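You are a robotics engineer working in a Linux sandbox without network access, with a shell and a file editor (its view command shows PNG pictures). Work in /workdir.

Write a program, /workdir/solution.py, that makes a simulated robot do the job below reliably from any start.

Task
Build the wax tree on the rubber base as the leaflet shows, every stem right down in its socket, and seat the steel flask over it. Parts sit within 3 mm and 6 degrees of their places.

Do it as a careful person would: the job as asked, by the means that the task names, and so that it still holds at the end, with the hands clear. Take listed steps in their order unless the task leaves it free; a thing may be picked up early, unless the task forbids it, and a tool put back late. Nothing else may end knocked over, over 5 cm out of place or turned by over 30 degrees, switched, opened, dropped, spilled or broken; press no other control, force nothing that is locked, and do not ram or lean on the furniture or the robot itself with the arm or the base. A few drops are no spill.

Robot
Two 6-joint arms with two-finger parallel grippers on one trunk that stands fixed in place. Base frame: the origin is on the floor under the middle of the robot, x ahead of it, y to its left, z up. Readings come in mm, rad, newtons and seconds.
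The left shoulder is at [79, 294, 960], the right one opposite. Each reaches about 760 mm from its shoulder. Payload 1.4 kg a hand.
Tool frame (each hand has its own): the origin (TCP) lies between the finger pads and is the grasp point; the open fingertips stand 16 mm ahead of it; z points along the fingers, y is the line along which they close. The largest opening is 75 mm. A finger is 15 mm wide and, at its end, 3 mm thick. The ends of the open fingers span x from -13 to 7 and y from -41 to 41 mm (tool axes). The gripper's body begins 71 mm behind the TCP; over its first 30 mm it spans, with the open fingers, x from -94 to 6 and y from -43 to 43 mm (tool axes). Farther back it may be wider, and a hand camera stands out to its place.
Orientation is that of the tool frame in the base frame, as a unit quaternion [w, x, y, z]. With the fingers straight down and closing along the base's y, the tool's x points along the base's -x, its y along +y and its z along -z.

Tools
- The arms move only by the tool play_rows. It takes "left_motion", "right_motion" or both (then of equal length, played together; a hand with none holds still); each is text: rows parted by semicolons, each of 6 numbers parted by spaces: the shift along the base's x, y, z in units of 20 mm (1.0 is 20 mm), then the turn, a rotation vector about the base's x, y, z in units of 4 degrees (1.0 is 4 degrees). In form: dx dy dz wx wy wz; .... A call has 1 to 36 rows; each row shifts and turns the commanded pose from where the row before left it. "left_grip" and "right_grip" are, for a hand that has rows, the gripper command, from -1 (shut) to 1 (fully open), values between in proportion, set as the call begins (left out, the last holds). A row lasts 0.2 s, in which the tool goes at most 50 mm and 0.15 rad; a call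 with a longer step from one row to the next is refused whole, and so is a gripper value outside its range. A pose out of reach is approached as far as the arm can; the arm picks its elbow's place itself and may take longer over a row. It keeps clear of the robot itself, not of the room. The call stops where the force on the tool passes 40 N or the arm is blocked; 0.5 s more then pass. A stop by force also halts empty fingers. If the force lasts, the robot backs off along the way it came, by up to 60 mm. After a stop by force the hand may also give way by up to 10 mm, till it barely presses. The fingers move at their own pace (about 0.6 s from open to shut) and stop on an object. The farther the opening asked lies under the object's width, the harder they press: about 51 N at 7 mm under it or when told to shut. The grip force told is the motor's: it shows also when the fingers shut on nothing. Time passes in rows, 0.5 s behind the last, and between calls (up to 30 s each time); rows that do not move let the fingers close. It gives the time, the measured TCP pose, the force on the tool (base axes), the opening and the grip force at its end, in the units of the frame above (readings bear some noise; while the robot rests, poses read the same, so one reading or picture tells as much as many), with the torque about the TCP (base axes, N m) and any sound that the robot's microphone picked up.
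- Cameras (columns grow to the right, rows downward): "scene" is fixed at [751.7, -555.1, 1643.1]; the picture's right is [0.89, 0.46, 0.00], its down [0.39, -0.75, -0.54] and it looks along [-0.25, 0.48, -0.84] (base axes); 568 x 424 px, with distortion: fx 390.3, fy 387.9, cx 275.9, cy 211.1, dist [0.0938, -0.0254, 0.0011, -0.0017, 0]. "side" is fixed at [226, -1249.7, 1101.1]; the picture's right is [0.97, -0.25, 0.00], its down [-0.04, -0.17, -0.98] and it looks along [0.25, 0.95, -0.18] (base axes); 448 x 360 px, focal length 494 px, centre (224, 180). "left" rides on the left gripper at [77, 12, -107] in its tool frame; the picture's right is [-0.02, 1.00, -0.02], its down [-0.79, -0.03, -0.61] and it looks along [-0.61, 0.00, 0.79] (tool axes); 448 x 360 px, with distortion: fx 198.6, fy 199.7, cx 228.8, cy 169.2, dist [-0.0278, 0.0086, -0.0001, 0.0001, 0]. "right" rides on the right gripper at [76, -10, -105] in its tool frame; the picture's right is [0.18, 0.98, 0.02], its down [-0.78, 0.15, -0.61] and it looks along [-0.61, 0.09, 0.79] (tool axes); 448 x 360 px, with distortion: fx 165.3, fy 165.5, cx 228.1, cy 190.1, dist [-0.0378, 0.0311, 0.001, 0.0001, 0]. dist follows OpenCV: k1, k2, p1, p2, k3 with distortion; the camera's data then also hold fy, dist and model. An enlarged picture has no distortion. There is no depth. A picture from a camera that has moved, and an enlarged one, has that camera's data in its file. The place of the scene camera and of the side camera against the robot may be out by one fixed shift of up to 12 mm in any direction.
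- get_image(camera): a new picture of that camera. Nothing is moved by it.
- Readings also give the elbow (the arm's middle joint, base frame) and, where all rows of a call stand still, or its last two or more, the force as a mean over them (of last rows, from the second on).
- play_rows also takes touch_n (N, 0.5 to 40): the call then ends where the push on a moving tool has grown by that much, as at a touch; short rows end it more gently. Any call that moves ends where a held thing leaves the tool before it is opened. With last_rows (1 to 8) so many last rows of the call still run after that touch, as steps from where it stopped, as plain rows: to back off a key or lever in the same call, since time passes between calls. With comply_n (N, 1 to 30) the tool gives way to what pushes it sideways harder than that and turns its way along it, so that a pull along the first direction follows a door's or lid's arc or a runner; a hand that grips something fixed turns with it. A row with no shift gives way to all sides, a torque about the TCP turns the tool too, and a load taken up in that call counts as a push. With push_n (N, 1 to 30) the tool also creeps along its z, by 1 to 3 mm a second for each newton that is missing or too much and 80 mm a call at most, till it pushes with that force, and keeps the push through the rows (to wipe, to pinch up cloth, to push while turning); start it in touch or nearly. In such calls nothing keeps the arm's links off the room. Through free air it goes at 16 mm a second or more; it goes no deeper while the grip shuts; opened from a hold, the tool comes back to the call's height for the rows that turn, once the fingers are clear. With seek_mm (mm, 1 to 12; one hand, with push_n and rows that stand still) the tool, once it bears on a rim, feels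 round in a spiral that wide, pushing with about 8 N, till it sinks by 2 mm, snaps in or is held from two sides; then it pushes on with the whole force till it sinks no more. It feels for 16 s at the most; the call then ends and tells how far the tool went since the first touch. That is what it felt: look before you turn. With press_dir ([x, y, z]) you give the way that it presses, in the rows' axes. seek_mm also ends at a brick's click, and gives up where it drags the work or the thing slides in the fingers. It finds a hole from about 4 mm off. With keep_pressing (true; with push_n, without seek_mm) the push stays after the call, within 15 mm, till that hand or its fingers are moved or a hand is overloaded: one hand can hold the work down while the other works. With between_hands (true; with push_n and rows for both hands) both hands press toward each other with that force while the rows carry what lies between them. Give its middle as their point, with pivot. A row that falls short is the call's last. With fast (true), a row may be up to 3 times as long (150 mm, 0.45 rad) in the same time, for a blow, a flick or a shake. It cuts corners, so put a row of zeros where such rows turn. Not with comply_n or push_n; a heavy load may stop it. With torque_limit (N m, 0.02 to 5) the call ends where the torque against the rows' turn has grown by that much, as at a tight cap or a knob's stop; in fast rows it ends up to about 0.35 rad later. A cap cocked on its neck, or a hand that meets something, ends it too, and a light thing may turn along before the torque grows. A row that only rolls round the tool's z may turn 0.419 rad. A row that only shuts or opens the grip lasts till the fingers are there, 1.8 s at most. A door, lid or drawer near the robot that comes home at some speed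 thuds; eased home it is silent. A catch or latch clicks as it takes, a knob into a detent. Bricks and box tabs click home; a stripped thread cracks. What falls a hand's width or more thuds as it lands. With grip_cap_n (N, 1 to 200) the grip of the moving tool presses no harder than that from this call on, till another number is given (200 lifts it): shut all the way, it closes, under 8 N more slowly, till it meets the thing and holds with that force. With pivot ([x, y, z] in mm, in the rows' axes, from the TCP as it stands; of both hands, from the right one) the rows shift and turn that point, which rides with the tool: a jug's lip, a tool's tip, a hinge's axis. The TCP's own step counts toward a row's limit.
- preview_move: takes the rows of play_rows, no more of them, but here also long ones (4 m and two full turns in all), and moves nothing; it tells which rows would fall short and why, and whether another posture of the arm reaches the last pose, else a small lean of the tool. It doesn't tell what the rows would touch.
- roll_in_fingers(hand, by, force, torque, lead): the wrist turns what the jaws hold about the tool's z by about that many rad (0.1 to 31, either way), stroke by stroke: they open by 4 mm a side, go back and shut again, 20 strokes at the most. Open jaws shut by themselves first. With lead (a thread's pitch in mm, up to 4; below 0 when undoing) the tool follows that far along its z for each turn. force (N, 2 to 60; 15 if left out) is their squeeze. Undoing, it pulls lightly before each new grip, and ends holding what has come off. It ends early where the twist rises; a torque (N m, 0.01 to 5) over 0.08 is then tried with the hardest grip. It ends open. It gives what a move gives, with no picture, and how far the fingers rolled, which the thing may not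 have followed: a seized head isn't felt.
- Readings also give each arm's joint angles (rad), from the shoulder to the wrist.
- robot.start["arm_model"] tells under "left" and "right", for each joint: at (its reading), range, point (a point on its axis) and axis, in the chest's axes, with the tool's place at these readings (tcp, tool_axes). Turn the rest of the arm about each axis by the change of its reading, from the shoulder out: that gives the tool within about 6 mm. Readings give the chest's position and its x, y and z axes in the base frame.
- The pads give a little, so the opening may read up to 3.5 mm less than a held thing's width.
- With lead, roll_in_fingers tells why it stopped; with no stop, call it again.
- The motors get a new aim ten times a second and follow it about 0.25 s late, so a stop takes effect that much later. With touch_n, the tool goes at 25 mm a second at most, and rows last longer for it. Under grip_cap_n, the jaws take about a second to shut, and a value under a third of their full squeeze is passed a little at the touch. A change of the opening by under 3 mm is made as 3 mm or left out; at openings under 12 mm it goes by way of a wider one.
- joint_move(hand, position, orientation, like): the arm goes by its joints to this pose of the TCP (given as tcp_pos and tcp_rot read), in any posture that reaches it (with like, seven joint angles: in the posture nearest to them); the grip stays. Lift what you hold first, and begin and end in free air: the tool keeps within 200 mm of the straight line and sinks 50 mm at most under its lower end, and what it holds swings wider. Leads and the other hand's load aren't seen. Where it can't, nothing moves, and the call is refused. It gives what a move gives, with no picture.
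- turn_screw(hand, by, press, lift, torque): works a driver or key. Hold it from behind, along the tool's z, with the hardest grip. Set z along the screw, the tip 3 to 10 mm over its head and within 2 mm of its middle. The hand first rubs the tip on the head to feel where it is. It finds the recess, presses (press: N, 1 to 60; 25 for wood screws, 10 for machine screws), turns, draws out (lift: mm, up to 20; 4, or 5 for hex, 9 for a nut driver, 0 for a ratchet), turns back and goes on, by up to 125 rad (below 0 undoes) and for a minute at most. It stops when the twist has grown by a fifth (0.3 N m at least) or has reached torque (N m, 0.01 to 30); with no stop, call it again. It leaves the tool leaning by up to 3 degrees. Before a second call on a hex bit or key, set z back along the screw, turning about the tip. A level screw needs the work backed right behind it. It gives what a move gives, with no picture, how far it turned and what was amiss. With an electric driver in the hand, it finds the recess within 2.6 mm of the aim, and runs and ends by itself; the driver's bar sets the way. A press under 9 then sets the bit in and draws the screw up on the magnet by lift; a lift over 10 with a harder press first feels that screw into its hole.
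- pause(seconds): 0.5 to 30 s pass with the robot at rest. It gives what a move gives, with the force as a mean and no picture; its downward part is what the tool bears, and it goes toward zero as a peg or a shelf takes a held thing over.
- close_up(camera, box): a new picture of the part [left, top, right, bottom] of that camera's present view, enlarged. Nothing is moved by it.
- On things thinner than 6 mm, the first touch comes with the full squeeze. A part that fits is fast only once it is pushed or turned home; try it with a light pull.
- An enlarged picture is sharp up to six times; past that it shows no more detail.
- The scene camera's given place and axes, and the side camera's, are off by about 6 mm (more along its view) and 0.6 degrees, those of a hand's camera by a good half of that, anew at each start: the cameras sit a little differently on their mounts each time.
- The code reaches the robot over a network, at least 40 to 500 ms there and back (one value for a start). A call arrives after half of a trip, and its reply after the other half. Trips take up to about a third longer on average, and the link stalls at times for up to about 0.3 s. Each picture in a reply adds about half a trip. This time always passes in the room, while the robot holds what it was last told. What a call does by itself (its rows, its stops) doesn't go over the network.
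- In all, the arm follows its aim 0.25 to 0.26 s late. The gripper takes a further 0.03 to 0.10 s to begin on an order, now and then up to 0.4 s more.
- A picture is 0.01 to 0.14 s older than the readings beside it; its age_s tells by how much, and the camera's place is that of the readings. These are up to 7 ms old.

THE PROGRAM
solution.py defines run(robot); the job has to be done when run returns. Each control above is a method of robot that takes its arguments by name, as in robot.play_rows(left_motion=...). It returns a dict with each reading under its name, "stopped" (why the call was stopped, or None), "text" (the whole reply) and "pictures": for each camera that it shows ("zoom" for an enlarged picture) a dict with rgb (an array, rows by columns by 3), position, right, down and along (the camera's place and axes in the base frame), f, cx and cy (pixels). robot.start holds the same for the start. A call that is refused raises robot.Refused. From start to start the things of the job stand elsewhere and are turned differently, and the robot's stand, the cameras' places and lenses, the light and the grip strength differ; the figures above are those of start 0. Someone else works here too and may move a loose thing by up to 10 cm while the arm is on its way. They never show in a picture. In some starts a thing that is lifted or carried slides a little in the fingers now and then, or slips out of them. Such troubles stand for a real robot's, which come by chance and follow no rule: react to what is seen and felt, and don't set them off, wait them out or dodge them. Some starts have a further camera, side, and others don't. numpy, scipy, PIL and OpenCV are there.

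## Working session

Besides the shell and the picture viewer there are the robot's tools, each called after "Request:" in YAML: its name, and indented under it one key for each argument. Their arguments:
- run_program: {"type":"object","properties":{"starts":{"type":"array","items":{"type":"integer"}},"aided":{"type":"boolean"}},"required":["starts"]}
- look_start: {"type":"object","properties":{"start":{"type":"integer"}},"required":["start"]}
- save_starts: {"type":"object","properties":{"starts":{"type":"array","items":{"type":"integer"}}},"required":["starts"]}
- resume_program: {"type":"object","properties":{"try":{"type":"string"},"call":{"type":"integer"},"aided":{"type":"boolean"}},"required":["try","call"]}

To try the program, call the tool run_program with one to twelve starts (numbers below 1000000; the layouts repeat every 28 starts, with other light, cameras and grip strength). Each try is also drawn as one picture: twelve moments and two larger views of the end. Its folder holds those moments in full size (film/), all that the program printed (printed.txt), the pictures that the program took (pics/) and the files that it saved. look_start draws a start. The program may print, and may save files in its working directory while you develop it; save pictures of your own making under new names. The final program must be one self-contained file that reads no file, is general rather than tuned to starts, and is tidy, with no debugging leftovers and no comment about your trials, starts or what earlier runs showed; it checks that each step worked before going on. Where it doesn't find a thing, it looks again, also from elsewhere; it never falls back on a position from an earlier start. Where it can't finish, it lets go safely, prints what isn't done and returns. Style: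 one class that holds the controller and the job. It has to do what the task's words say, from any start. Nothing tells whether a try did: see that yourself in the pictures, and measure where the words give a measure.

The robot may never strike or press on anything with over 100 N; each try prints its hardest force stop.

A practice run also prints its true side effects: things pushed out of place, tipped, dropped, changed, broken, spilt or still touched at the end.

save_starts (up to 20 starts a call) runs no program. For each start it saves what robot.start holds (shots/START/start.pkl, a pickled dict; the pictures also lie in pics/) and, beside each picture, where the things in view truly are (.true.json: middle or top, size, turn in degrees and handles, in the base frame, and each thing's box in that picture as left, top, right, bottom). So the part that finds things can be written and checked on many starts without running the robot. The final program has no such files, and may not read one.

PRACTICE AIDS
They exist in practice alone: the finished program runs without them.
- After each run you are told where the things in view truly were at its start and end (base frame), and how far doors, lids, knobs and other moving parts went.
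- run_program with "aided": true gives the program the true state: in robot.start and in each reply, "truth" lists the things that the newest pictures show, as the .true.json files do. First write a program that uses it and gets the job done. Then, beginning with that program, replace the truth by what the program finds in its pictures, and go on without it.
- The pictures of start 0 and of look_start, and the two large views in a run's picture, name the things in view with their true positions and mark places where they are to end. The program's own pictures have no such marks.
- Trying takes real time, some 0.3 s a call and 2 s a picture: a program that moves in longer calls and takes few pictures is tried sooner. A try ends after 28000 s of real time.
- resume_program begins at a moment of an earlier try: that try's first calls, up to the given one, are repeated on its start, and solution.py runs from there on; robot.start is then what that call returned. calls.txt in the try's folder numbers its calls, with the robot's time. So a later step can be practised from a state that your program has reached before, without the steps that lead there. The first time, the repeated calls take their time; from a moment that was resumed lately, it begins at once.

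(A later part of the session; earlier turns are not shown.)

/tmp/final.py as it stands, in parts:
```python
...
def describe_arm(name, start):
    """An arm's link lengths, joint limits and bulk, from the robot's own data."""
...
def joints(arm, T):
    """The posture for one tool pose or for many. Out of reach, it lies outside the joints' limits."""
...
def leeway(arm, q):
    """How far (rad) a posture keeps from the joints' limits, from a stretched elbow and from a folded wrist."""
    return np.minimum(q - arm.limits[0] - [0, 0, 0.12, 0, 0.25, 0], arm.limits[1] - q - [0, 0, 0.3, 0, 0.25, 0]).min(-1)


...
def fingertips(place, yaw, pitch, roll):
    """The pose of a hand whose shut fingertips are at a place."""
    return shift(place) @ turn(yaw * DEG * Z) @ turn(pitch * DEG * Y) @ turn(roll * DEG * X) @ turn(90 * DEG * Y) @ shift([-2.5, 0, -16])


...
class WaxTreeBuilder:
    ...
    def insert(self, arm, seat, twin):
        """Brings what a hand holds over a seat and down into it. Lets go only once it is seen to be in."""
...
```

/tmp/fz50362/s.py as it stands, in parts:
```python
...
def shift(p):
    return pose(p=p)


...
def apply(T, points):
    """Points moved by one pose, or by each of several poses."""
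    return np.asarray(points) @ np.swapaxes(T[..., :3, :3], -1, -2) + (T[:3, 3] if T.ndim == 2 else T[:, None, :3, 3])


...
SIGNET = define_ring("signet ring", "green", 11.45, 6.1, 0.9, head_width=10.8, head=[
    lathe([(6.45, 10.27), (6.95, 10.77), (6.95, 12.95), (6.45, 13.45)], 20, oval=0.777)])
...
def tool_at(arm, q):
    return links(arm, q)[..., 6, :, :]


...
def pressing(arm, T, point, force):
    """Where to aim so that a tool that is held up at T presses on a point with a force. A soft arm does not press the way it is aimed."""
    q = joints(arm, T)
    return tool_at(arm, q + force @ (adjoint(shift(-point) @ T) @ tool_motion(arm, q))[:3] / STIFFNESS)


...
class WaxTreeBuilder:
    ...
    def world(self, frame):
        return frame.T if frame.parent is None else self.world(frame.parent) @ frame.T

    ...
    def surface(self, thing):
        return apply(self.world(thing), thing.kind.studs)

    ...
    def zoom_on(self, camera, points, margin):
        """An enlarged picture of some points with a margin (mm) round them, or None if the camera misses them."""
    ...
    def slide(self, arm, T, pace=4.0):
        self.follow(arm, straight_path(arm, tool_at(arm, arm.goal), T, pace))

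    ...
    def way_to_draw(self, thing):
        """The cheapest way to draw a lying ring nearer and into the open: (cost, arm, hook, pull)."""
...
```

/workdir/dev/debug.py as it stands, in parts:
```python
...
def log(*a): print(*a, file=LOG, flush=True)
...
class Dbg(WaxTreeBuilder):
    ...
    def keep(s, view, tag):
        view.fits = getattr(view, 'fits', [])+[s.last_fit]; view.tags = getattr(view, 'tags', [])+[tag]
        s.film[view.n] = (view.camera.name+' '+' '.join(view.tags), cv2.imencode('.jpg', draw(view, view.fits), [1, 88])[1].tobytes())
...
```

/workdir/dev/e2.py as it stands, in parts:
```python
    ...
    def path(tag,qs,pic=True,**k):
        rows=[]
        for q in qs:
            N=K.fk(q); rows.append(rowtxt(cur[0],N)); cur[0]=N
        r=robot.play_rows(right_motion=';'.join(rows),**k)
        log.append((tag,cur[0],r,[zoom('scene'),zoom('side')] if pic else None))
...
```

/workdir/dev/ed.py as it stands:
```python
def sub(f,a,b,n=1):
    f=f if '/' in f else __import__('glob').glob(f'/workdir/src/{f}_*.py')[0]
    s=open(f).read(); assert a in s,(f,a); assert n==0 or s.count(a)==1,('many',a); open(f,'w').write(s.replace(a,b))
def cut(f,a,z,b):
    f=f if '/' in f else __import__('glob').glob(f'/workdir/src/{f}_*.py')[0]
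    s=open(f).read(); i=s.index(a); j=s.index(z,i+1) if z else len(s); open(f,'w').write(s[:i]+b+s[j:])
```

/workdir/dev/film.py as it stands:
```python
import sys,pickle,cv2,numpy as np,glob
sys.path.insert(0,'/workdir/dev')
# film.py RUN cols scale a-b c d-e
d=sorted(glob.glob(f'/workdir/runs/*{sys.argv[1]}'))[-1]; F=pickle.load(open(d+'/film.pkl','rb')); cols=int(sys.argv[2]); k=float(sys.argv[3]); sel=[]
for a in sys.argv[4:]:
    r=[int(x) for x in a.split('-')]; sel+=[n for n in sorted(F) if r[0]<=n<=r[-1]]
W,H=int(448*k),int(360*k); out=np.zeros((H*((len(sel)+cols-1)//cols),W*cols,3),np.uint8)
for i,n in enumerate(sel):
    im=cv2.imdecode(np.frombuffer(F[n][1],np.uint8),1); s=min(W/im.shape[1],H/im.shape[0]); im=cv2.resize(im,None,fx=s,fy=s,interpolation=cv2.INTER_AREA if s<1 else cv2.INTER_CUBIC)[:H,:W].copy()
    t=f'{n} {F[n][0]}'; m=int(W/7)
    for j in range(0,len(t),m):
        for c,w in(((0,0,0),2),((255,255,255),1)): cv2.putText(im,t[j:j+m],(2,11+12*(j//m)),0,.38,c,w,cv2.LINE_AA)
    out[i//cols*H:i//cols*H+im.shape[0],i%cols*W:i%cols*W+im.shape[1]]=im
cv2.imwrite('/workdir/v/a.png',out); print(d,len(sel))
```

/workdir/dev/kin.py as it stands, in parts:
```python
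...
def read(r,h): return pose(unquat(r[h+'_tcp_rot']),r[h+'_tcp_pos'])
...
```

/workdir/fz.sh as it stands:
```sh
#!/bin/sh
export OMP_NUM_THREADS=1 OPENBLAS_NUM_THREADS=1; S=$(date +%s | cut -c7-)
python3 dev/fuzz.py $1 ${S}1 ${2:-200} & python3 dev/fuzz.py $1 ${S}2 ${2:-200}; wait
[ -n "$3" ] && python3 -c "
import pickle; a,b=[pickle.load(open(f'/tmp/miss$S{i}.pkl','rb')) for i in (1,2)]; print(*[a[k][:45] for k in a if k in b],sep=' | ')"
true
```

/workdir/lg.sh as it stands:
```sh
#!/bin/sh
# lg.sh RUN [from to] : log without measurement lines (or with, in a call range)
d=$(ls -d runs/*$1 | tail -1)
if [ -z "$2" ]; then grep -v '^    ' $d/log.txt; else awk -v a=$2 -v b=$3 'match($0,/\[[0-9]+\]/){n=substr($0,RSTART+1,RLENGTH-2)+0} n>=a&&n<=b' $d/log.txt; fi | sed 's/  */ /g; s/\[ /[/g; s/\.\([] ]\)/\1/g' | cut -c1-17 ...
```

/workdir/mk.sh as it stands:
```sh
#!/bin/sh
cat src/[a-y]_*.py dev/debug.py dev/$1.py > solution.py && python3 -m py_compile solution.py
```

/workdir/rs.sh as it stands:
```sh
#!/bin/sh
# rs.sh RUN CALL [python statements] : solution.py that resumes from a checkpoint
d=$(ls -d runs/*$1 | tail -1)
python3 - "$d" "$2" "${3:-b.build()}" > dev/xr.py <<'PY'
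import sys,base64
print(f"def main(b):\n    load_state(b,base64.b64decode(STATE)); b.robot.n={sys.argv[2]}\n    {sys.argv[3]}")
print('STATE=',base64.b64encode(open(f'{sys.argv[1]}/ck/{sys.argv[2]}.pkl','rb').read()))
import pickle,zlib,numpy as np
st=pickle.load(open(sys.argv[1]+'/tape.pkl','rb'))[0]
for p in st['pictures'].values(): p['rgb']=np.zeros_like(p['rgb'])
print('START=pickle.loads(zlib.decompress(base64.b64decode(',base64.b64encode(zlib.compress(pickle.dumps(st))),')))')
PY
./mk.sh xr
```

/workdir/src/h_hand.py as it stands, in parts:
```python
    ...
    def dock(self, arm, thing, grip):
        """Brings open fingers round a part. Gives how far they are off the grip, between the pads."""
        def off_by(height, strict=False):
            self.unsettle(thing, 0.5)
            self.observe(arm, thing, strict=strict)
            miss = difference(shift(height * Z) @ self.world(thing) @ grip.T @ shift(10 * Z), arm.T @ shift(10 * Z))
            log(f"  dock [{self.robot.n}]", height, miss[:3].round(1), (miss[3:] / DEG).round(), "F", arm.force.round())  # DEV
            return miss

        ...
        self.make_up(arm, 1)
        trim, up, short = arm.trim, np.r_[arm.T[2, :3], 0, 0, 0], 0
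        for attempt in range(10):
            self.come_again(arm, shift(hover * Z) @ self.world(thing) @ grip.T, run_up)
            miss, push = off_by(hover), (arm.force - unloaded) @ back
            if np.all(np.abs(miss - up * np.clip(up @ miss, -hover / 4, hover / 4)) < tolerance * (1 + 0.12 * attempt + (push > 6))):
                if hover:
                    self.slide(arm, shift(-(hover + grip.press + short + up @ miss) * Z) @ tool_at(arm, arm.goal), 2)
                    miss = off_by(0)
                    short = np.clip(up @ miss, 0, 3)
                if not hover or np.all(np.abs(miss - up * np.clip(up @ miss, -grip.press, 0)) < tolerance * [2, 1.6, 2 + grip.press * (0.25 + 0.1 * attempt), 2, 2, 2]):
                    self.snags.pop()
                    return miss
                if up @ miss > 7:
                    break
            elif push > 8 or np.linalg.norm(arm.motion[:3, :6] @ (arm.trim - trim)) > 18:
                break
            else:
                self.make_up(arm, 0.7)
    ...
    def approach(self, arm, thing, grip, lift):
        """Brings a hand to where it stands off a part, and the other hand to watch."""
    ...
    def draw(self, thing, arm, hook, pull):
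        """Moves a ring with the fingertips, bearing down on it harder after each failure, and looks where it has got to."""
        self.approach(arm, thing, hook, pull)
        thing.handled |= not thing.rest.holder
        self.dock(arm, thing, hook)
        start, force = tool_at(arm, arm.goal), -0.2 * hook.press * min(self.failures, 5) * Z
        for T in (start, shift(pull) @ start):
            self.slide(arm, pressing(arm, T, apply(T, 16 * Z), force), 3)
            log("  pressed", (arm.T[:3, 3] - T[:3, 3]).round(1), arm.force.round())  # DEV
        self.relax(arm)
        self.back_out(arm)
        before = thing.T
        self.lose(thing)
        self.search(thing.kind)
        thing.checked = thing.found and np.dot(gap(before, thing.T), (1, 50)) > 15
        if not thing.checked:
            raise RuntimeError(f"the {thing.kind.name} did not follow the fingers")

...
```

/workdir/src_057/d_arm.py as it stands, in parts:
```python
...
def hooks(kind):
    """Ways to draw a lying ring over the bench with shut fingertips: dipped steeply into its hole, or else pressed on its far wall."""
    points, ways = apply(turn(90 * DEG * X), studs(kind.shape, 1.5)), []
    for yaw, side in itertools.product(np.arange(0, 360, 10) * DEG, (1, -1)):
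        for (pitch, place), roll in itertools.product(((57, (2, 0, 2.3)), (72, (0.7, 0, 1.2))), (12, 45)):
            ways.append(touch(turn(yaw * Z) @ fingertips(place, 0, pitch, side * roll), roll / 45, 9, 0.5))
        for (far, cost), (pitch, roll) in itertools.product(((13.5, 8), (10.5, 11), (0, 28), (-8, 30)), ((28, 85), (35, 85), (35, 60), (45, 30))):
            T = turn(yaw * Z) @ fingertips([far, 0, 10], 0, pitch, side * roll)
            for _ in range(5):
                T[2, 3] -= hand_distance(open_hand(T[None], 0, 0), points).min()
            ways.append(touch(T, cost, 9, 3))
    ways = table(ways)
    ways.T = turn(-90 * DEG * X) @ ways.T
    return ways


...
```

View /workdir/v/a.png

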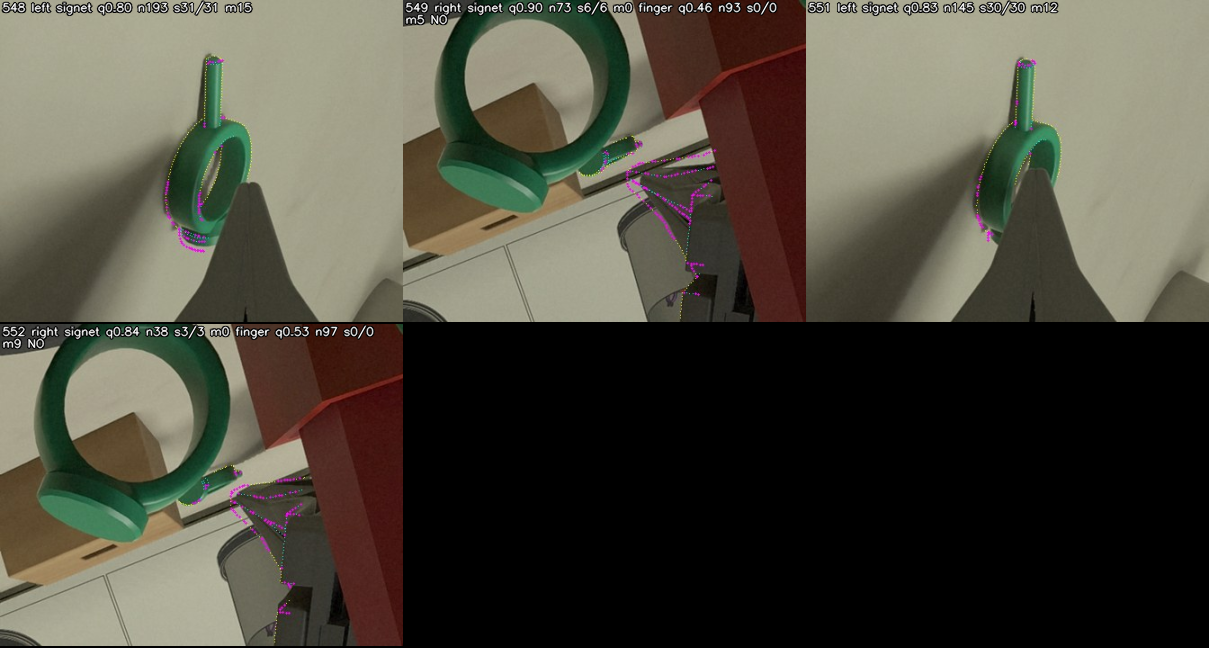

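```bash
cd /workdir; cat src/f_look.py | sed -n 1,200p; sed -n 30,58p dev/debug.py
```

```text
    # ------------------------------------------------------------ looking

    def photograph(self, camera, box, scale=1):
        reply = self.robot.close_up(camera=camera.name, box=[round(edge) for edge in box])
        return view_of(reply["pictures"]["zoom"], camera, scale)

    def zoom_on(self, camera, points, margin):
        """An enlarged picture of some points with a margin (mm) round them, or None if the camera misses them."""
        lens, seen = camera.lens, apply(inverse(self.world(camera)), points)
        seen = seen[in_view(lens, seen)]
        if len(seen) <= len(points) / 4:
            return None
        uv = pixels(lens, seen)
        size = np.ptp(uv, axis=0) + 2 * margin * lens.f / seen[:, 2].mean()
        half = np.clip((size / lens.size).max(), 1 / 6, 1) * lens.size / 2
        centre = np.clip((uv.min(0) + uv.max(0)) / 2, half, lens.size - half)
        return self.photograph(camera, np.r_[centre - half, centre + half])

    def holders(self):
        return [prop(holder(thing.rest.holder), self.bench.T @ shift(thing.T[:3, 3] * [1, 1, 0]), "wood", thing)
                for thing in self.known() if thing.parent is self.bench and thing.rest.holder]

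    def scenery(self, camera=None):
        """The parts and their holders; for a camera, also the arms. Only its own fingers are just where they are believed."""
        items = [prop(thing.kind.shape, self.world(thing), thing.kind.colour, thing) for thing in self.known()] + self.holders()
        for arm in self.arms if camera else ():
            items += self.arm_scenery(arm, arm.q, 0 if camera is arm.camera else 2.5)
        return items

    def scenery_round(self, focus):
        """What may hide a point on the bench or on the tree; small parts that are farther off count as balls."""
        items = [item for item in self.scenery() if not item.owner or item.owner.parent not in self.arms]
        return [item if item.radius > 30 or np.linalg.norm(item.middle - focus) < 70 else prop(BALL, pose(0.8 * item.radius * np.eye(3), item.middle))
                for item in items]

    def arm_scenery(self, arm, q, margin):
        body = bulk(arm, q, 0, 0)
        return ([prop(fingers(arm.width, margin), body.T[0], "black", arm), prop(PALM_SHAPE, body.T[0], "black")]
                + [prop(BALL, pose(radius * np.eye(3), centre), "black") for centre, radius in zip(body.balls[0], body.radii)])

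    def looks(self, thing):
        """As much of a part as shows where it is now."""
        return thing.rest.seen if thing.parent is self.bench else thing.kind

    def in_the_way(self, camera, frame, kind):
        items = [item for item in self.scenery(camera) + self.woodwork * (frame is self.base) if item.owner is not frame]
        middle = apply(self.world(frame), kind.shape.middle)
        return occluders(items, self.world(camera), middle, kind.shape.radius + 5, kind.colour.replace("grey", "black"))

    def shown(self, camera, thing):
        """The share of a part that is in a camera's view, with nothing known in front of it."""
        points = apply(self.relation(thing, camera)[0], thing.kind.studs)
        hidden = [first_hits(triangles, points) > 1 for triangles, _ in self.in_the_way(camera, thing, thing.kind)]
        return np.mean(in_view(camera.lens, points, 0.01) & ~np.any(hidden, axis=0))

    def measure(self, view, frame, kind, slack=0.12, least=0.6, stray=0):
        """Fits a shape where it is expected in a picture and learns from that. Tells whether it was there.

        A small shape's size tells little of its distance, and a ring seen from the front little
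        of its tilt; that is left to a second camera. stray is a covariance that widens the search.
        """
        guess, J = self.relation(frame, view.camera)
        size = 20 if kind.colour == "grey" else kind.shape.radius  # of the other hand's fingers only the ends are in view
        depth = np.outer(*2 * [np.r_[guess[:3, 3] @ guess[:3, :3], 0, 0, 0] / size])
        noise = spread(slack, 30 * slack / size) + 0.2 ** 2 * depth
        doubt = J @ self.doubt @ J.T + noise + stray
        noise += depth * (0.1 if kind.colour in ("black", "steel") else 2)
        if kind.stem > -np.inf and abs(unit(guess[:3, 3]) @ guess[:3, 1]) > 0.88:
            noise += spread(0, (8, 0, 8))
        others, before = self.in_the_way(view.camera, frame, kind), self.belief()
        fit = search_pose(view, kind, [guess], doubt, others)
        if fit and fit.quality < 0.75:
            self.learn(J, noise, fit.info, (np.linalg.inv(doubt) + fit.info) @ fit.twist)
            moved = self.in_the_way(view.camera, frame, kind)  # what hides the shape may be off along with it
            self.return_to(before)
            fits = [fit_pose(view, kind, guess, doubt, *start) for start in ((moved, fit.twist), (others, 0 * fit.twist), (others, 0 * fit.twist, 20))]
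            fit = max(filter(None, fits + [fit]), key=lambda fit: fit.quality)
        self.last_fit, self.last_doubt = fit, doubt  # DEV
        frame.proof = fit.proof if fit else 0
        if not fit or fit.quality < least or fit.support < 20 or fit.twist @ np.linalg.solve(doubt, fit.twist) > (50 if getattr(frame, "sure", True) else 18):
            return False
        self.learn(J, noise, fit.info, (np.linalg.inv(doubt) + fit.info) @ fit.twist)
        return True

    def is_new_side(self, camera, thing):
        """Whether a camera sees a part from another side than the one that it was found from."""
        return unit(self.world(camera)[:3, 3] - self.middle(thing)) @ unit(thing.witness - self.middle(thing)) < np.cos(15 * DEG)

    def track(self, view, thing):
        """Measures a part, allowing that it was moved if it fits badly where it was."""
        doubt = self.doubt.copy()
        for amount, least in ((0, 0.75), (4, 0.75), (0, 0.6), (2, 0.6)):
            self.unsettle(thing, amount)
            if self.measure(view, thing, self.looks(thing), least=least):
                thing.sure |= self.is_new_side(view.camera, thing)
                return True
            self.doubt = doubt.copy()
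        return False

    def picture_of(self, camera, things, *points):
        doubts = [J[:3] @ self.doubt @ J[:3].T for _, J in (self.relation(thing, camera) for thing in things)]
        return self.zoom_on(camera, np.vstack([*map(self.surface, things), *points]), 5 + 1.5 * np.sqrt(max(map(np.trace, doubts))))

    def look(self, camera, things):
        """Takes one picture of some things and tells for each whether it was seen where expected."""
        view = self.picture_of(camera, things)
        return np.array([bool(view) and self.track(view, thing) for thing in things])

    def watch(self, arm, things):
        """Looks at some things with the other hand's camera, and at a hand's fingers beside them.

        That tells how far the fingers are from a small part along their own camera's line of sight.
        """
        camera, shape = arm.other.camera, fingers(arm.width)
        if things[-1].kind in BULKY:
            return self.look(camera, things)
        view = self.picture_of(camera, things, apply(arm.T, shape.points[shape.points[:, 2] > -5]))
        seen = [bool(view) and self.track(view, thing) for thing in things]
        if any(seen):
            coarse = view_of(view.picture, camera, np.clip(2.4 * self.relation(arm, camera)[0][2, 3] / view.f, 0.3, 1))
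            sight = 4 * np.r_[unit(10 * Z - arm.camera.T[:3, 3]), 0, 0, 0]
            if self.measure(coarse, arm, Record(shape=shape, colour="grey", stem=-np.inf), 1.1, 0.58, np.outer(sight, sight)):
                seen = [was_seen or self.track(view, thing) for was_seen, thing in zip(seen, things)]
        return np.array(seen)

    def best_pose(self, thing, poses, marks):
        """Which of some poses of a part explains best how both hands' cameras show some parts. Those like the first are preferred."""
        points, scores = np.vstack([self.surface(mark) for mark in marks]), np.array([gap(T, poses[0])[1] for T in poses]) * (0.1 - 0.15 * len(marks))
        views = [self.zoom_on(arm.camera, points, 20) for arm in self.arms]
        for view, mark, (k, thing.T) in itertools.product(filter(None, views), marks, enumerate(poses)):
            fit = search_pose(view, self.looks(mark), [self.relation(mark, view.camera)[0]], spread(5, 4), self.in_the_way(view.camera, mark, mark.kind))
            scores[k] += fit.score if fit else 0
        thing.T = poses[0]
        log("  turn", scores[0].round(2), scores.argmax(), scores.max().round(2), np.median(scores).round(2))  # DEV
        return poses[scores.argmax() if scores.max() > scores[0] + 0.1 else 0]

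    def check_turn(self, thing):
        """Tries all turns of a part on the bench; the base is judged by the tree that it carries."""
        spot, tree = shift(thing.T[:3, 3]), self.carried_by(thing)[-5:]
        poses = [spot @ turn(yaw * Z) @ inverse(spot) @ thing.T for yaw in (np.arange(0, 360, 10) * DEG if tree else thing.rest.yaws)]
        if thing.kind in TIERS and thing.rest in thing.kind.falls:
            poses += [thing.T @ turn(angle * DEG * Y) for angle in range(15, 360, 15)]
        best = self.best_pose(thing, poses, tree or [thing])
        if best is not poses[0]:
            self.assume(thing, self.bench, best, thing.rest.doubt)

    def find_in_hand(self, arm):
        """Tries where a part may have slid to in the fingers. Tells whether it is seen there."""
        thing, pads = arm.load, shift(10 * Z)
        axes = [Y, X, Z, unit(X + Z), unit(X - Z)] if arm.grip.rough else [Y]
        poses = [thing.T] + [pads @ turn(angle * DEG * axis) @ inverse(pads) @ thing.T for axis in axes for angle in (-12, 12, -24, 24, -36, 36)]
        if thing.kind in TIERS:
            pivot = pads if arm.grip.rough else shift(thing.T[:3, 3])
            poses += [pivot @ turn(angle * DEG * thing.T[:3, 1]) @ inverse(pivot) @ thing.T for angle in range(15, 360, 15)]
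        best = self.best_pose(thing, poses, [thing])
        self.assume(thing, arm, best, spread((5, 1, 5), (3, 8, 3), best))
        return self.look(arm.camera, [thing])[0] | self.watch(arm, [thing])[0]

    def read_hole(self, camera):
        """Finds how the base is turned from the dark corners of its square hole. Tells whether they showed."""
        view = self.zoom_on(camera, self.surface(self.base), 8)
        if not view or not self.track(view, self.base):
            return False
        radius, angle = np.meshgrid((5.4, 5.8, 6.2, 6.6), np.arange(0, 360, 5) * DEG)
        ring = np.dstack([radius * np.cos(angle), radius * np.sin(angle), 0 * angle + BASE_HEIGHT])
        shade = cv2.remap(view.image.mean(2), pixels(view, apply(self.relation(self.base, camera)[0], ring)).astype(np.float32), None, cv2.INTER_CUBIC)
        wave = np.mean((shade - shade.mean()) * np.exp(4j * angle)) / (shade.std() + 1e-6)
        log("  hole", abs(wave), np.angle(wave) / 4 / DEG)  # DEV
        if abs(wave) < 0.3:
            return False
        self.relabel(self.base, turn(np.angle(wave) / 4 * Z))
        self.loosen(self.base, spread(0, (0, 0, 2)))
        return self.track(view, self.base)

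    def look_at_fingers(self, camera, arm):
        shape = fingers(arm.width)
        view = self.zoom_on(camera, apply(arm.T, shape.points[shape.points[:, 2] > -30]), 15)
        return bool(view) and self.measure(view, arm, Record(shape=shape, colour="black", stem=-np.inf), 0.5)

    # ------------------------------------------------------------ searching the bench

    def missing(self, kind):
        return [thing for thing in self.things if thing.kind is kind and not thing.found]

    def rests(self, kind):
        """The ways in which a missing part may lie. The sprue stands in its holder till it is handled."""
        fallen = kind is not BASE and any(thing.handled for thing in self.missing(kind))
        return kind.rests + kind.falls if fallen else kind.rests[kind is SPRUE:]

    def on_bench(self, view, uv, height):
        """Where the rays through some pixels come to a height over the bench."""
        eye = self.world(view.camera)
        ways = rays(view, uv) @ eye[:3, :3].T
        return eye[:3, 3] + ways * (self.bench.T[2, 3] + height - eye[2, 3]) / np.minimum(ways[:, 2:], -1e-3)

    def within_reach(self, points):
        distance = np.min([np.linalg.norm((points - arm.foot)[..., :2], axis=-1) for arm in self.arms], axis=0)
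        return (distance < 820) & (points[..., 0] > 150) & (np.abs(points[..., 1]) < 620)

    def spot_by_outline(self, view, kind):
    b.surveyed = V.get('surveyed', True)
    for a, l in zip(b.arms, L): a.lookouts = l; vars(a).setdefault('free_trim', a.trim)
    for t in b.things:
        for k in ('seat', 'bound_for'):
            if getattr(t, k, None) in new: setattr(t, k, new[getattr(t, k)])
LOG = open('log.txt', 'w')
def log(*a): print(*a, file=LOG, flush=True)
def draw(view, fits, k=1):
    im = cv2.resize((255*(view.rgb[..., ::-1]/255)**.75).astype(np.uint8), None, fx=k, fy=k, interpolation=cv2.INTER_CUBIC)
    for f in fits:
        if f is None: continue
        for p, g, o in zip(pixels(view, apply(f.T, f.edge.local)), f.good, f.edge.outline):
            cv2.circle(im, tuple(np.round((p+.5)*k-.5).astype(int).tolist()), 0 if g else 1, ((0, 255, 255) if o else (255, 255, 0)) if g else (255, 0, 255), -1)
    return im
class Tap:
    def __init__(s, robot): s.r = robot; s.start = globals().get('START', robot.start); s.Refused = robot.Refused; s.n = 0; s.tape = []; s.wait = 0
    def __getattr__(s, name):
        def call(**k):
            s.n += 1; t = time.time()
            try: r = getattr(s.r, name)(**k)
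            except s.Refused as e:
                s.tape.append((name, k, str(e))); log(f'[{s.n}] refused', name, e); raise
            finally: s.wait += time.time()-t
            s.tape.append((name, k, {a: ({c: {x: y for x, y in p.items() if x != 'rgb'} for c, p in b.items()} if a == 'pictures' else b) for a, b in r.items() if a != 'text'}))
            if r.get('stopped') or 'out of reach' in r['text'] or 'sound' in r['text'] or 'heard' in r['text']: log(f'[{s.n}] !!', [l for l in r['text'].split('\n') if not l.startswith(('left_', 'right_', 'chest', 'clock'))])
            return r
        return call
class Dbg(WaxTreeBuilder):
    def __init__(s, robot):
```

```bash
cd /workdir; cat > /tmp/st.txt <<'EOF'
thing=[t for t in b.things if t.kind is SIGNET and not t.seated][0]
    _,arm,hook,pull=b.way_to_draw(thing)
    b.approach(arm,thing,hook,pull); b.dock(arm,thing,hook)
    def snap(t):
        for c in (arm.camera,b.fixed_cameras[0],arm.other.camera):
            v=b.zoom_on(c,np.vstack([b.surface(thing),apply(arm.T,[16*Z])]),8); b.keep(v,t)
        log(t,'tip',apply(arm.T,[2.5,0,16]).round(1),'ring',b.world(thing)[:3,3].round(1),'bench',b.bench.T[2,3].round(1),arm.force.round(),'q',arm.q.round(2))
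    snap('dock')
    start=tool_at(arm,arm.goal)
    for s in (0,0.12,0.25):
        T=shift(s*pull)@start
        b.slide(arm,pressing(arm,T,apply(T,16*Z),-1.5*Z),3); snap(str(s))
EOF
./rs.sh 057_start152 535 "$(cat /tmp/st.txt)"; grep -n "def keep" -A6 dev/debug.py
```

```text
71:    def keep(s, view, tag):
72-        view.fits = getattr(view, 'fits', [])+[s.last_fit]; view.tags = getattr(view, 'tags', [])+[tag]
73-        s.film[view.n] = (view.camera.name+' '+' '.join(view.tags), cv2.imencode('.jpg', draw(view, view.fits), [1, 88])[1].tobytes())
74-    def photograph(s, *a, **k):
75-        v = super().photograph(*a, **k); v.n = s.robot.n; VIEW[:] = [v]; return v
76-    def track(s, view, thing):
77-        s.quiet = True; s.tries = 0
```

Request:
resume_program:
  try: "057_start152"
  call: 535

```text
start 152: the program ran to its end; ended at 862 s after 23 calls; force stops 0; side effects: tree signet0 is still touched; picture: runs/059_start152/film.png
truly, at the start (base frame, mm): rubber sprue base middle [565.0, -42.0, 757.0], turned 80.0 degrees; square wax sprue middle [718.0, 2.0, 815.0], turned -155.0 degrees; wax sprue hub middle [727.0, -134.0, 763.0], turned 170.0 degrees; signet ring pattern middle [800.0, 102.0, 750.0], turned -25.0 degrees; signet ring pattern middle [639.0, 59.0, 750.0], turned 124.0 degrees; signet ring pattern middle [471.0, 10.0, 765.0], turned -34.0 degrees; signet ring pattern middle [600.0, 338.0, 750.0], turned -162.0 degrees; wax sprue hub middle [783.0, -251.0, 763.0], turned -42.0 degrees; wide band pattern middle [445.0, 214.0, 771.0], turned -110.0 degrees; wide band pattern middle [457.0, 171.0, 771.0], turned 73.0 degrees; wide band pattern middle [495.0, 228.0, 771.0], turned -42.0 degrees; wide band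 pattern middle [519.0, 143.0, 771.0], turned 10.0 degrees; wax sprue hub middle [596.0, -200.0, 763.0], turned 16.0 degrees; solitaire pattern middle [469.0, 129.0, 771.0], turned -51.0 degrees; solitaire pattern middle [507.0, 186.0, 771.0], turned -108.0 degrees; solitaire pattern middle [481.0, 87.0, 771.0], turned 150.0 degrees
truly, at the end (base frame, mm): rubber sprue base middle [511.0, -66.0, 757.0], turned 101.0 degrees; square wax sprue middle [511.0, -66.0, 813.0], turned -170.0 degrees; wax sprue hub middle [727.0, -134.0, 763.0], turned 170.0 degrees; signet ring pattern middle [801.0, 101.0, 750.0], turned -26.0 degrees; signet ring pattern middle [516.0, -88.0, 790.0], turned -80.0 degrees; signet ring pattern middle [508.0, -43.0, 790.0], turned 100.0 degrees; signet ring pattern middle [489.0, -70.0, 790.0], turned 10.0 degrees; wax sprue hub middle [783.0, -251.0, 763.0], turned -42.0 degrees; wide band pattern middle [445.0, 214.0, 771.0], turned -110.0 degrees; wide band pattern middle [457.0, 171.0, 771.0], turned 73.0 degrees; wide band pattern middle [495.0, 228.0, 771.0], turned -42.0 degrees; wide band pattern middle [519.0, 143.0, 771.0], turned 10.0 degrees; wax sprue hub middle [512.0, -66.0, 785.0], turned 10.0 degrees; solitaire pattern middle [469.0, 129.0, 771.0], turned -51.0 degrees; solitaire pattern middle [507.0, 186.0, 771.0], turned -108.0 degrees; solitaire pattern middle [481.0, 87.0, 771.0], turned 150.0 degrees
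RuntimeError: the left arm does not reach that far
seated 5 calls 558 time 30 wait 25 peak 204 MB
```

```bash
cd /workdir; ./lg.sh _start152 | grep -v "^ \[" | tail -12; python3 dev/film.py _start152 3 0.75 553-570 | tail -1
```

```text
 dock [549] 9 [5.9 0.8 -9.7] [-0 0 -0] F [-6 2 2]
 dock [552] 9 [-2.9 -6.6 2.4] [0 -0 -0] F [1 -0 0]
 dock [555] 9 [-2.1 -1.9 0.6] [0 -0 0] F [-1 0 -1]
 dock [558] 0 [1.6 -9.9 -4.2] [-0 0 -1] F [-1 1 2]
Traceback (most recent call last):
 File "solution.py", line 2510, in run
 File "solution.py", line 2521, in main
 File "solution.py", line 1693, in dock
 File "solution.py", line 1664, in come_again
 File "solution.py", line 1549, in follow
RuntimeError: the left arm does not reach that far

/workdir/runs/059_start152 4
```

View /workdir/v/a.png

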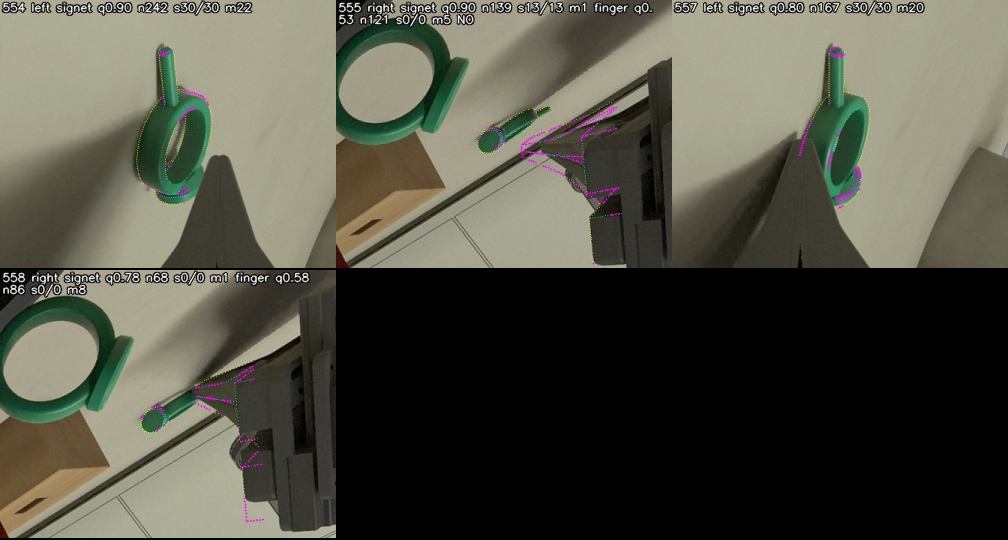

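```bash
cd /workdir; export OMP_NUM_THREADS=1 OPENBLAS_NUM_THREADS=1; python3 final.py /tmp/sol.py >/dev/null; cat > /tmp/r.py <<'EOF'
import sys,pickle,glob,json; sys.path.insert(0,'/tmp')
from sol import *
st=pickle.load(open('/workdir/runs/057_start152/tape.pkl','rb'))[0]
arm=describe_arm('left',st); print(arm.foot,arm.lengths,arm.wrist)
for pitch in (24,26,28,35,57):
    d=np.arange(650,790.)
    T=np.array([fingertips([arm.foot[0]+x,arm.foot[1],752],0,pitch,85) for x in d]); q=joints(arm,T)
    print(pitch,d[leeway(arm,q)>0.02].max(),d[q[:,2]>0.045].max(), q[leeway(arm,q)>0.02][-1].round(2))
rows=[]
for f in glob.glob('/workdir/shots/*/pics/*scene.true.json'):
    s=int(f.split('/')[3]); J=json.load(open(f)); J=J if isinstance(J,list) else J.get('things',J)
    best={}
    for t in J:
        p=t.get('middle'); 
        if not p: continue
        d=min(np.hypot(p[0]-79,p[1]-y) for y in (294,-294)); n=t['name'].split()[0]+('H' if 'hub' in t['name'] else '')
        best[n]=max(best.get(n,0),round(d))
    rows.append((s%28,s,{k:v for k,v in best.items() if v>680}))
for r in sorted(rows):
    if r[2] or r[0] in (12,19): print(r)
print(len(rows))
EOF
python3 /tmp/r.py
```

```text
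[ 60. 300. 960.] [ 20.04894012 263.99903409 252.19680807  74.03814798] [-4.40272318e+01  5.69638005e-02 -1.66233112e+02]
24 755.0 756.0 [-0.08  0.11  0.18  0.13  0.07  1.45]
26 752.0 754.0 [-0.08  0.08  0.2   0.17  0.07  1.45]
28 749.0 751.0 [-0.08  0.06  0.21  0.22  0.07  1.45]
35 736.0 738.0 [-0.08  0.01  0.2   0.4   0.06  1.44]
57 668.0 670.0 [-0.08 -0.11  0.19  0.92  0.04  1.42]
(12, 12, {})
(12, 40, {})
(12, 68, {})
(12, 96, {})
(12, 124, {})
(12, 152, {})
(19, 19, {})
(19, 47, {})
(19, 40003, {})
(19, 800007, {})
80
```

```bash
cd /workdir; head -c 700 shots/152/pics/*scene.true.json; echo; sed -i "s/p=t.get('middle'); /p=t.get('middle') or t.get('centre') or t.get('middle_mm') or t.get('pos');/" /tmp/r.py
```

```text
{"time_s": 0.0, "things": [{"name": "rubber sprue base", "centre": [565.0, -42.0, 757.0], "size": [112.0, 112.0, 22.0], "yaw": 80.0, "tilt": 0, "foot_top_z": [746.0, 768.0], "box": [241, 225, 295, 272]}, {"name": "square wax sprue", "centre": [718.0, 2.0, 815.0], "size": [10.0, 10.0, 121.0], "yaw": -155.0, "tilt": 0, "foot_top_z": [754.0, 875.0], "box": [342, 216, 353, 253]}, {"name": "wax sprue hub", "centre": [727.0, -134.0, 763.0], "size": [36.0, 36.0, 34.0], "yaw": 170.0, "tilt": 0, "foot_top_z": [746.0, 780.0], "box": [315, 297, 331, 317]}, {"name": "signet ring pattern", "centre": [800.0, 102.0, 750.0], "size": [23.0, 11.0, 38.0], "yaw": -25.0, "tilt": 84, "foot_top_z": [742.0, 757.0],
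```

```bash
cd /workdir; export OMP_NUM_THREADS=1 OPENBLAS_NUM_THREADS=1; sed -i "s/np.hypot(p\[0\]-79,p\[1\]-y) for y in (294,-294)/np.hypot(p[0]-60,p[1]-y) for y in (300,-300)/" /tmp/r.py; python3 /tmp/r.py | tail -n +7
```

```text
(3, 31, {'signet': 689})
(10, 10, {'waxH': 686})
(10, 38, {'waxH': 686})
(12, 12, {'signet': 757})
(12, 40, {})
(12, 68, {})
(12, 96, {})
(12, 124, {})
(12, 152, {'square': 722, 'waxH': 725, 'signet': 766})
(19, 19, {})
(19, 47, {'signet': 728})
(19, 40003, {})
(19, 800007, {})
(24, 24, {'rubber': 702, 'square': 700})
(25, 25, {'waxH': 730})
80
```

```bash
cd /workdir; for s in 114 130; do ./lg.sh 057_start$s | grep -v "^ \[" | grep -A7 "^DRAW" | grep -v "bearings\|ck \[\|costs\|INSPECT\| turn\|^--" | head -48; echo ======; done
```

```text
DRAW signet ring [683 90 745] left 0.0 [-0.7 -0.6 0.4 14.4 -6.9 10.7] pitch 42 [-65 37 0]
TROUBLE [504] the signet ring is not where it was
SEARCH signet ring
DRAW signet ring [702 184 745] left 0.0 [-0.8 0.1 0.6 8.9 -11.2 8.5] pitch 31 [-75 0 0]
======
DRAW signet ring [691 25 734] left 0.0 [-1 0.1 -0 3.5 11.7 7.8] pitch 35 [-65 37 0]
TROUBLE [507] the signet ring is not where it was
DRAW signet ring [677 21 734] left 0.0 [0.8 -0.1 -0.6 8.9 -11.2 8.5] pitch 40 [-65 37 0]
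TROUBLE [542] the signet ring is not where it was
SEARCH signet ring
DRAW signet ring [673 22 734] left 0.0 [-0.9 0.4 0.1 9 11.3 8.6] pitch 34 [-72 19 0]
 drawn [2.7 -1.1 -1 ] [3 -0 -1]
SEARCH signet ring
DRAW signet ring [664 15 734] left 0.0 [0.8 0.1 -0.5 8.9 -11.1 8.5] pitch 39 [-65 37 0]
TROUBLE [593] the left arm does not reach that far
======
```

```bash
cd /workdir; ./lg.sh 057_start114 490 505 | grep "dock\|NO"; echo; ./lg.sh 057_start130 494 600 | grep "dock\|NO\|TROUB\|DRAW" | cut -c1-110 | head -50; python3 dev/film.py 057_start114 4 0.7 500-504 | tail -1; cp v/a.png v/b.png;  python3 dev/film.py 057_start130 4 0.7 503-507 538-542 | tail -1; python3 -c "
import cv2,numpy as np
cv2.imwrite('/workdir/v/a.png',np.vstack([cv2.imread('/workdir/v/b.png'),cv2.imread('/workdir/v/a.png')]))"
```

```text
 [503] left signet - NO 
 [504] right signet - NO 

 dock [495] 0 [2.6 2.4 -41.6] [0 1 0] F [0 -1 0]
 dock [498] 9 [3 2.8 0.8] [-1 -0 0] F [-2 1 1]
 dock [501] 9 [-1.5 -2.2 -0.9] [0 -0 0] F [-2 1 2]
 dock [504] 0 [-2.8 -1.5 9.3] [3 10 8] F [-4 1 1]
 [506] left signet q0.40 n240 s1/37 m33 NO [12.2 1.3 -7.5 0.4 8.8 2.4]
 [507] right signet q0.46 n99 s1/14 m40 NO [8.4 -0.7 -3.1 0.4 1.9 1.2]
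TROUBLE [507] the signet ring is not where it was
TROUBLE [521] no hand could take the signet ring
DRAW signet ring [677 21 734] left 0.0 [0.8 -0.1 -0.6 8.9 -11.2 8.5] pitch 40 [-65 37 0]
 [533] right finger q0.57 n159 s0/0 m2 NO [1.8 1 0.5 1.4 0.8 0.9]
 dock [533] 0 [2.5 4.4 -36.4] [0 0 -1] F [-1 1 2]
 dock [536] 9 [-1.3 -0.7 3.7] [-0 -0 0] F [-5 1 1]
 dock [539] 9 [-0.1 -1.9 -0.2] [0 -0 -0] F [-2 1 1]
 [541] left signet q0.46 n167 s0/0 m6 NO [-3.5 3.9 0.8 -0.7 -0 -0.2]
 [542] right signet q0.35 n30 s14/14 m4 NO [-4.1 -0.6 1.1 0.2 -1.6 -0.1]
TROUBLE [542] the signet ring is not where it was
TROUBLE [554] no hand could take the signet ring
DRAW signet ring [673 22 734] left 0.0 [-0.9 0.4 0.1 9 11.3 8.6] pitch 34 [-72 19 0]
 dock [561] 0 [0.8 4.1 -38.3] [-0 0 1] F [-3 2 1]
 dock [564] 9 [-1.1 -2.2 0.1] [0 -0 -1] F [-1 1 1]
 dock [567] 0 [2 -1.7 5.4] [2 4 3] F [-4 2 1]
DRAW signet ring [664 15 734] left 0.0 [0.8 0.1 -0.5 8.9 -11.1 8.5] pitch 39 [-65 37 0]
 dock [584] 0 [-3.1 6.3 -30.8] [-0 -1 -1] F [-1 0 0]
 dock [587] 9 [3.6 0.1 1.4] [0 1 -0] F [-4 3 0]
 dock [590] 9 [0.2 0.6 1.2] [0 -0 -1] F [-1 1 1]
 dock [593] 0 [5.5 1.6 4.9] [5 -7 5] F [-6 4 2]
TROUBLE [593] the left arm does not reach that far
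/workdir/runs/057_start114 2
/workdir/runs/057_start130 8
```

View /workdir/v/a.png

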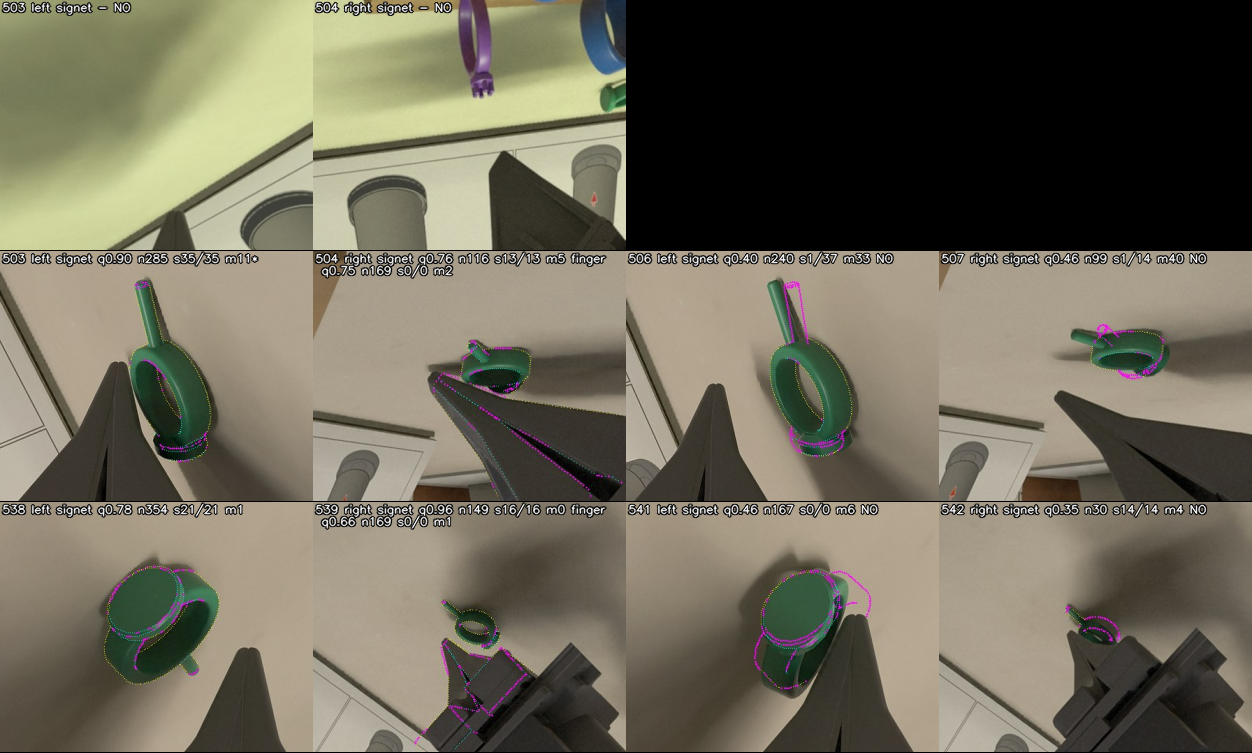

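```bash
cd /workdir; export OMP_NUM_THREADS=1 OPENBLAS_NUM_THREADS=1; cat > /tmp/e1.py <<'EOF'
exec(open('/workdir/dev/ed.py').read())
sub('h','''                    miss = off_by(0)
                    short = np.clip(up @ miss, 0, 3)
                if not hover or np.all(''','''                if hover * grip.width:  # a ring rocks under shut fingertips, so they are not checked again
                    miss = off_by(0)
                    short = np.clip(up @ miss, 0, 3)
                if not hover * grip.width or np.all(''')
sub('h','-0.2 * hook.press * min(self.failures, 5) * Z','-0.5 * bool(hook.hover) * np.clip(self.failures, 1, 5) * Z')
sub('d','((28, 85), (35, 85),','((26, 89), (29, 85), (35, 85),')
EOF
python3 /tmp/e1.py; ./mk.sh x6; cat dev/x6.py; cat tr.sh; ./fz.sh 057 100 2>&1 | tail -8
```

```text
def main(b):
    try: b.build()
    finally: b.finish()
#!/bin/sh
for d in runs/$1_start*; do echo "== ${d#runs/}"; grep -v "^    " $d/log.txt | grep "TROUBLE\|MISTAKE\|INSPECT\|ASIDE\|DRAW\|Error\|missing \['\|unsure \['" | sed 's/  */ /g; s/TROUBLE //; s/the //g' | cut -c1-${2:-90} | tr '\n' ';'; echo; done
4 episodes
1 episodes
```

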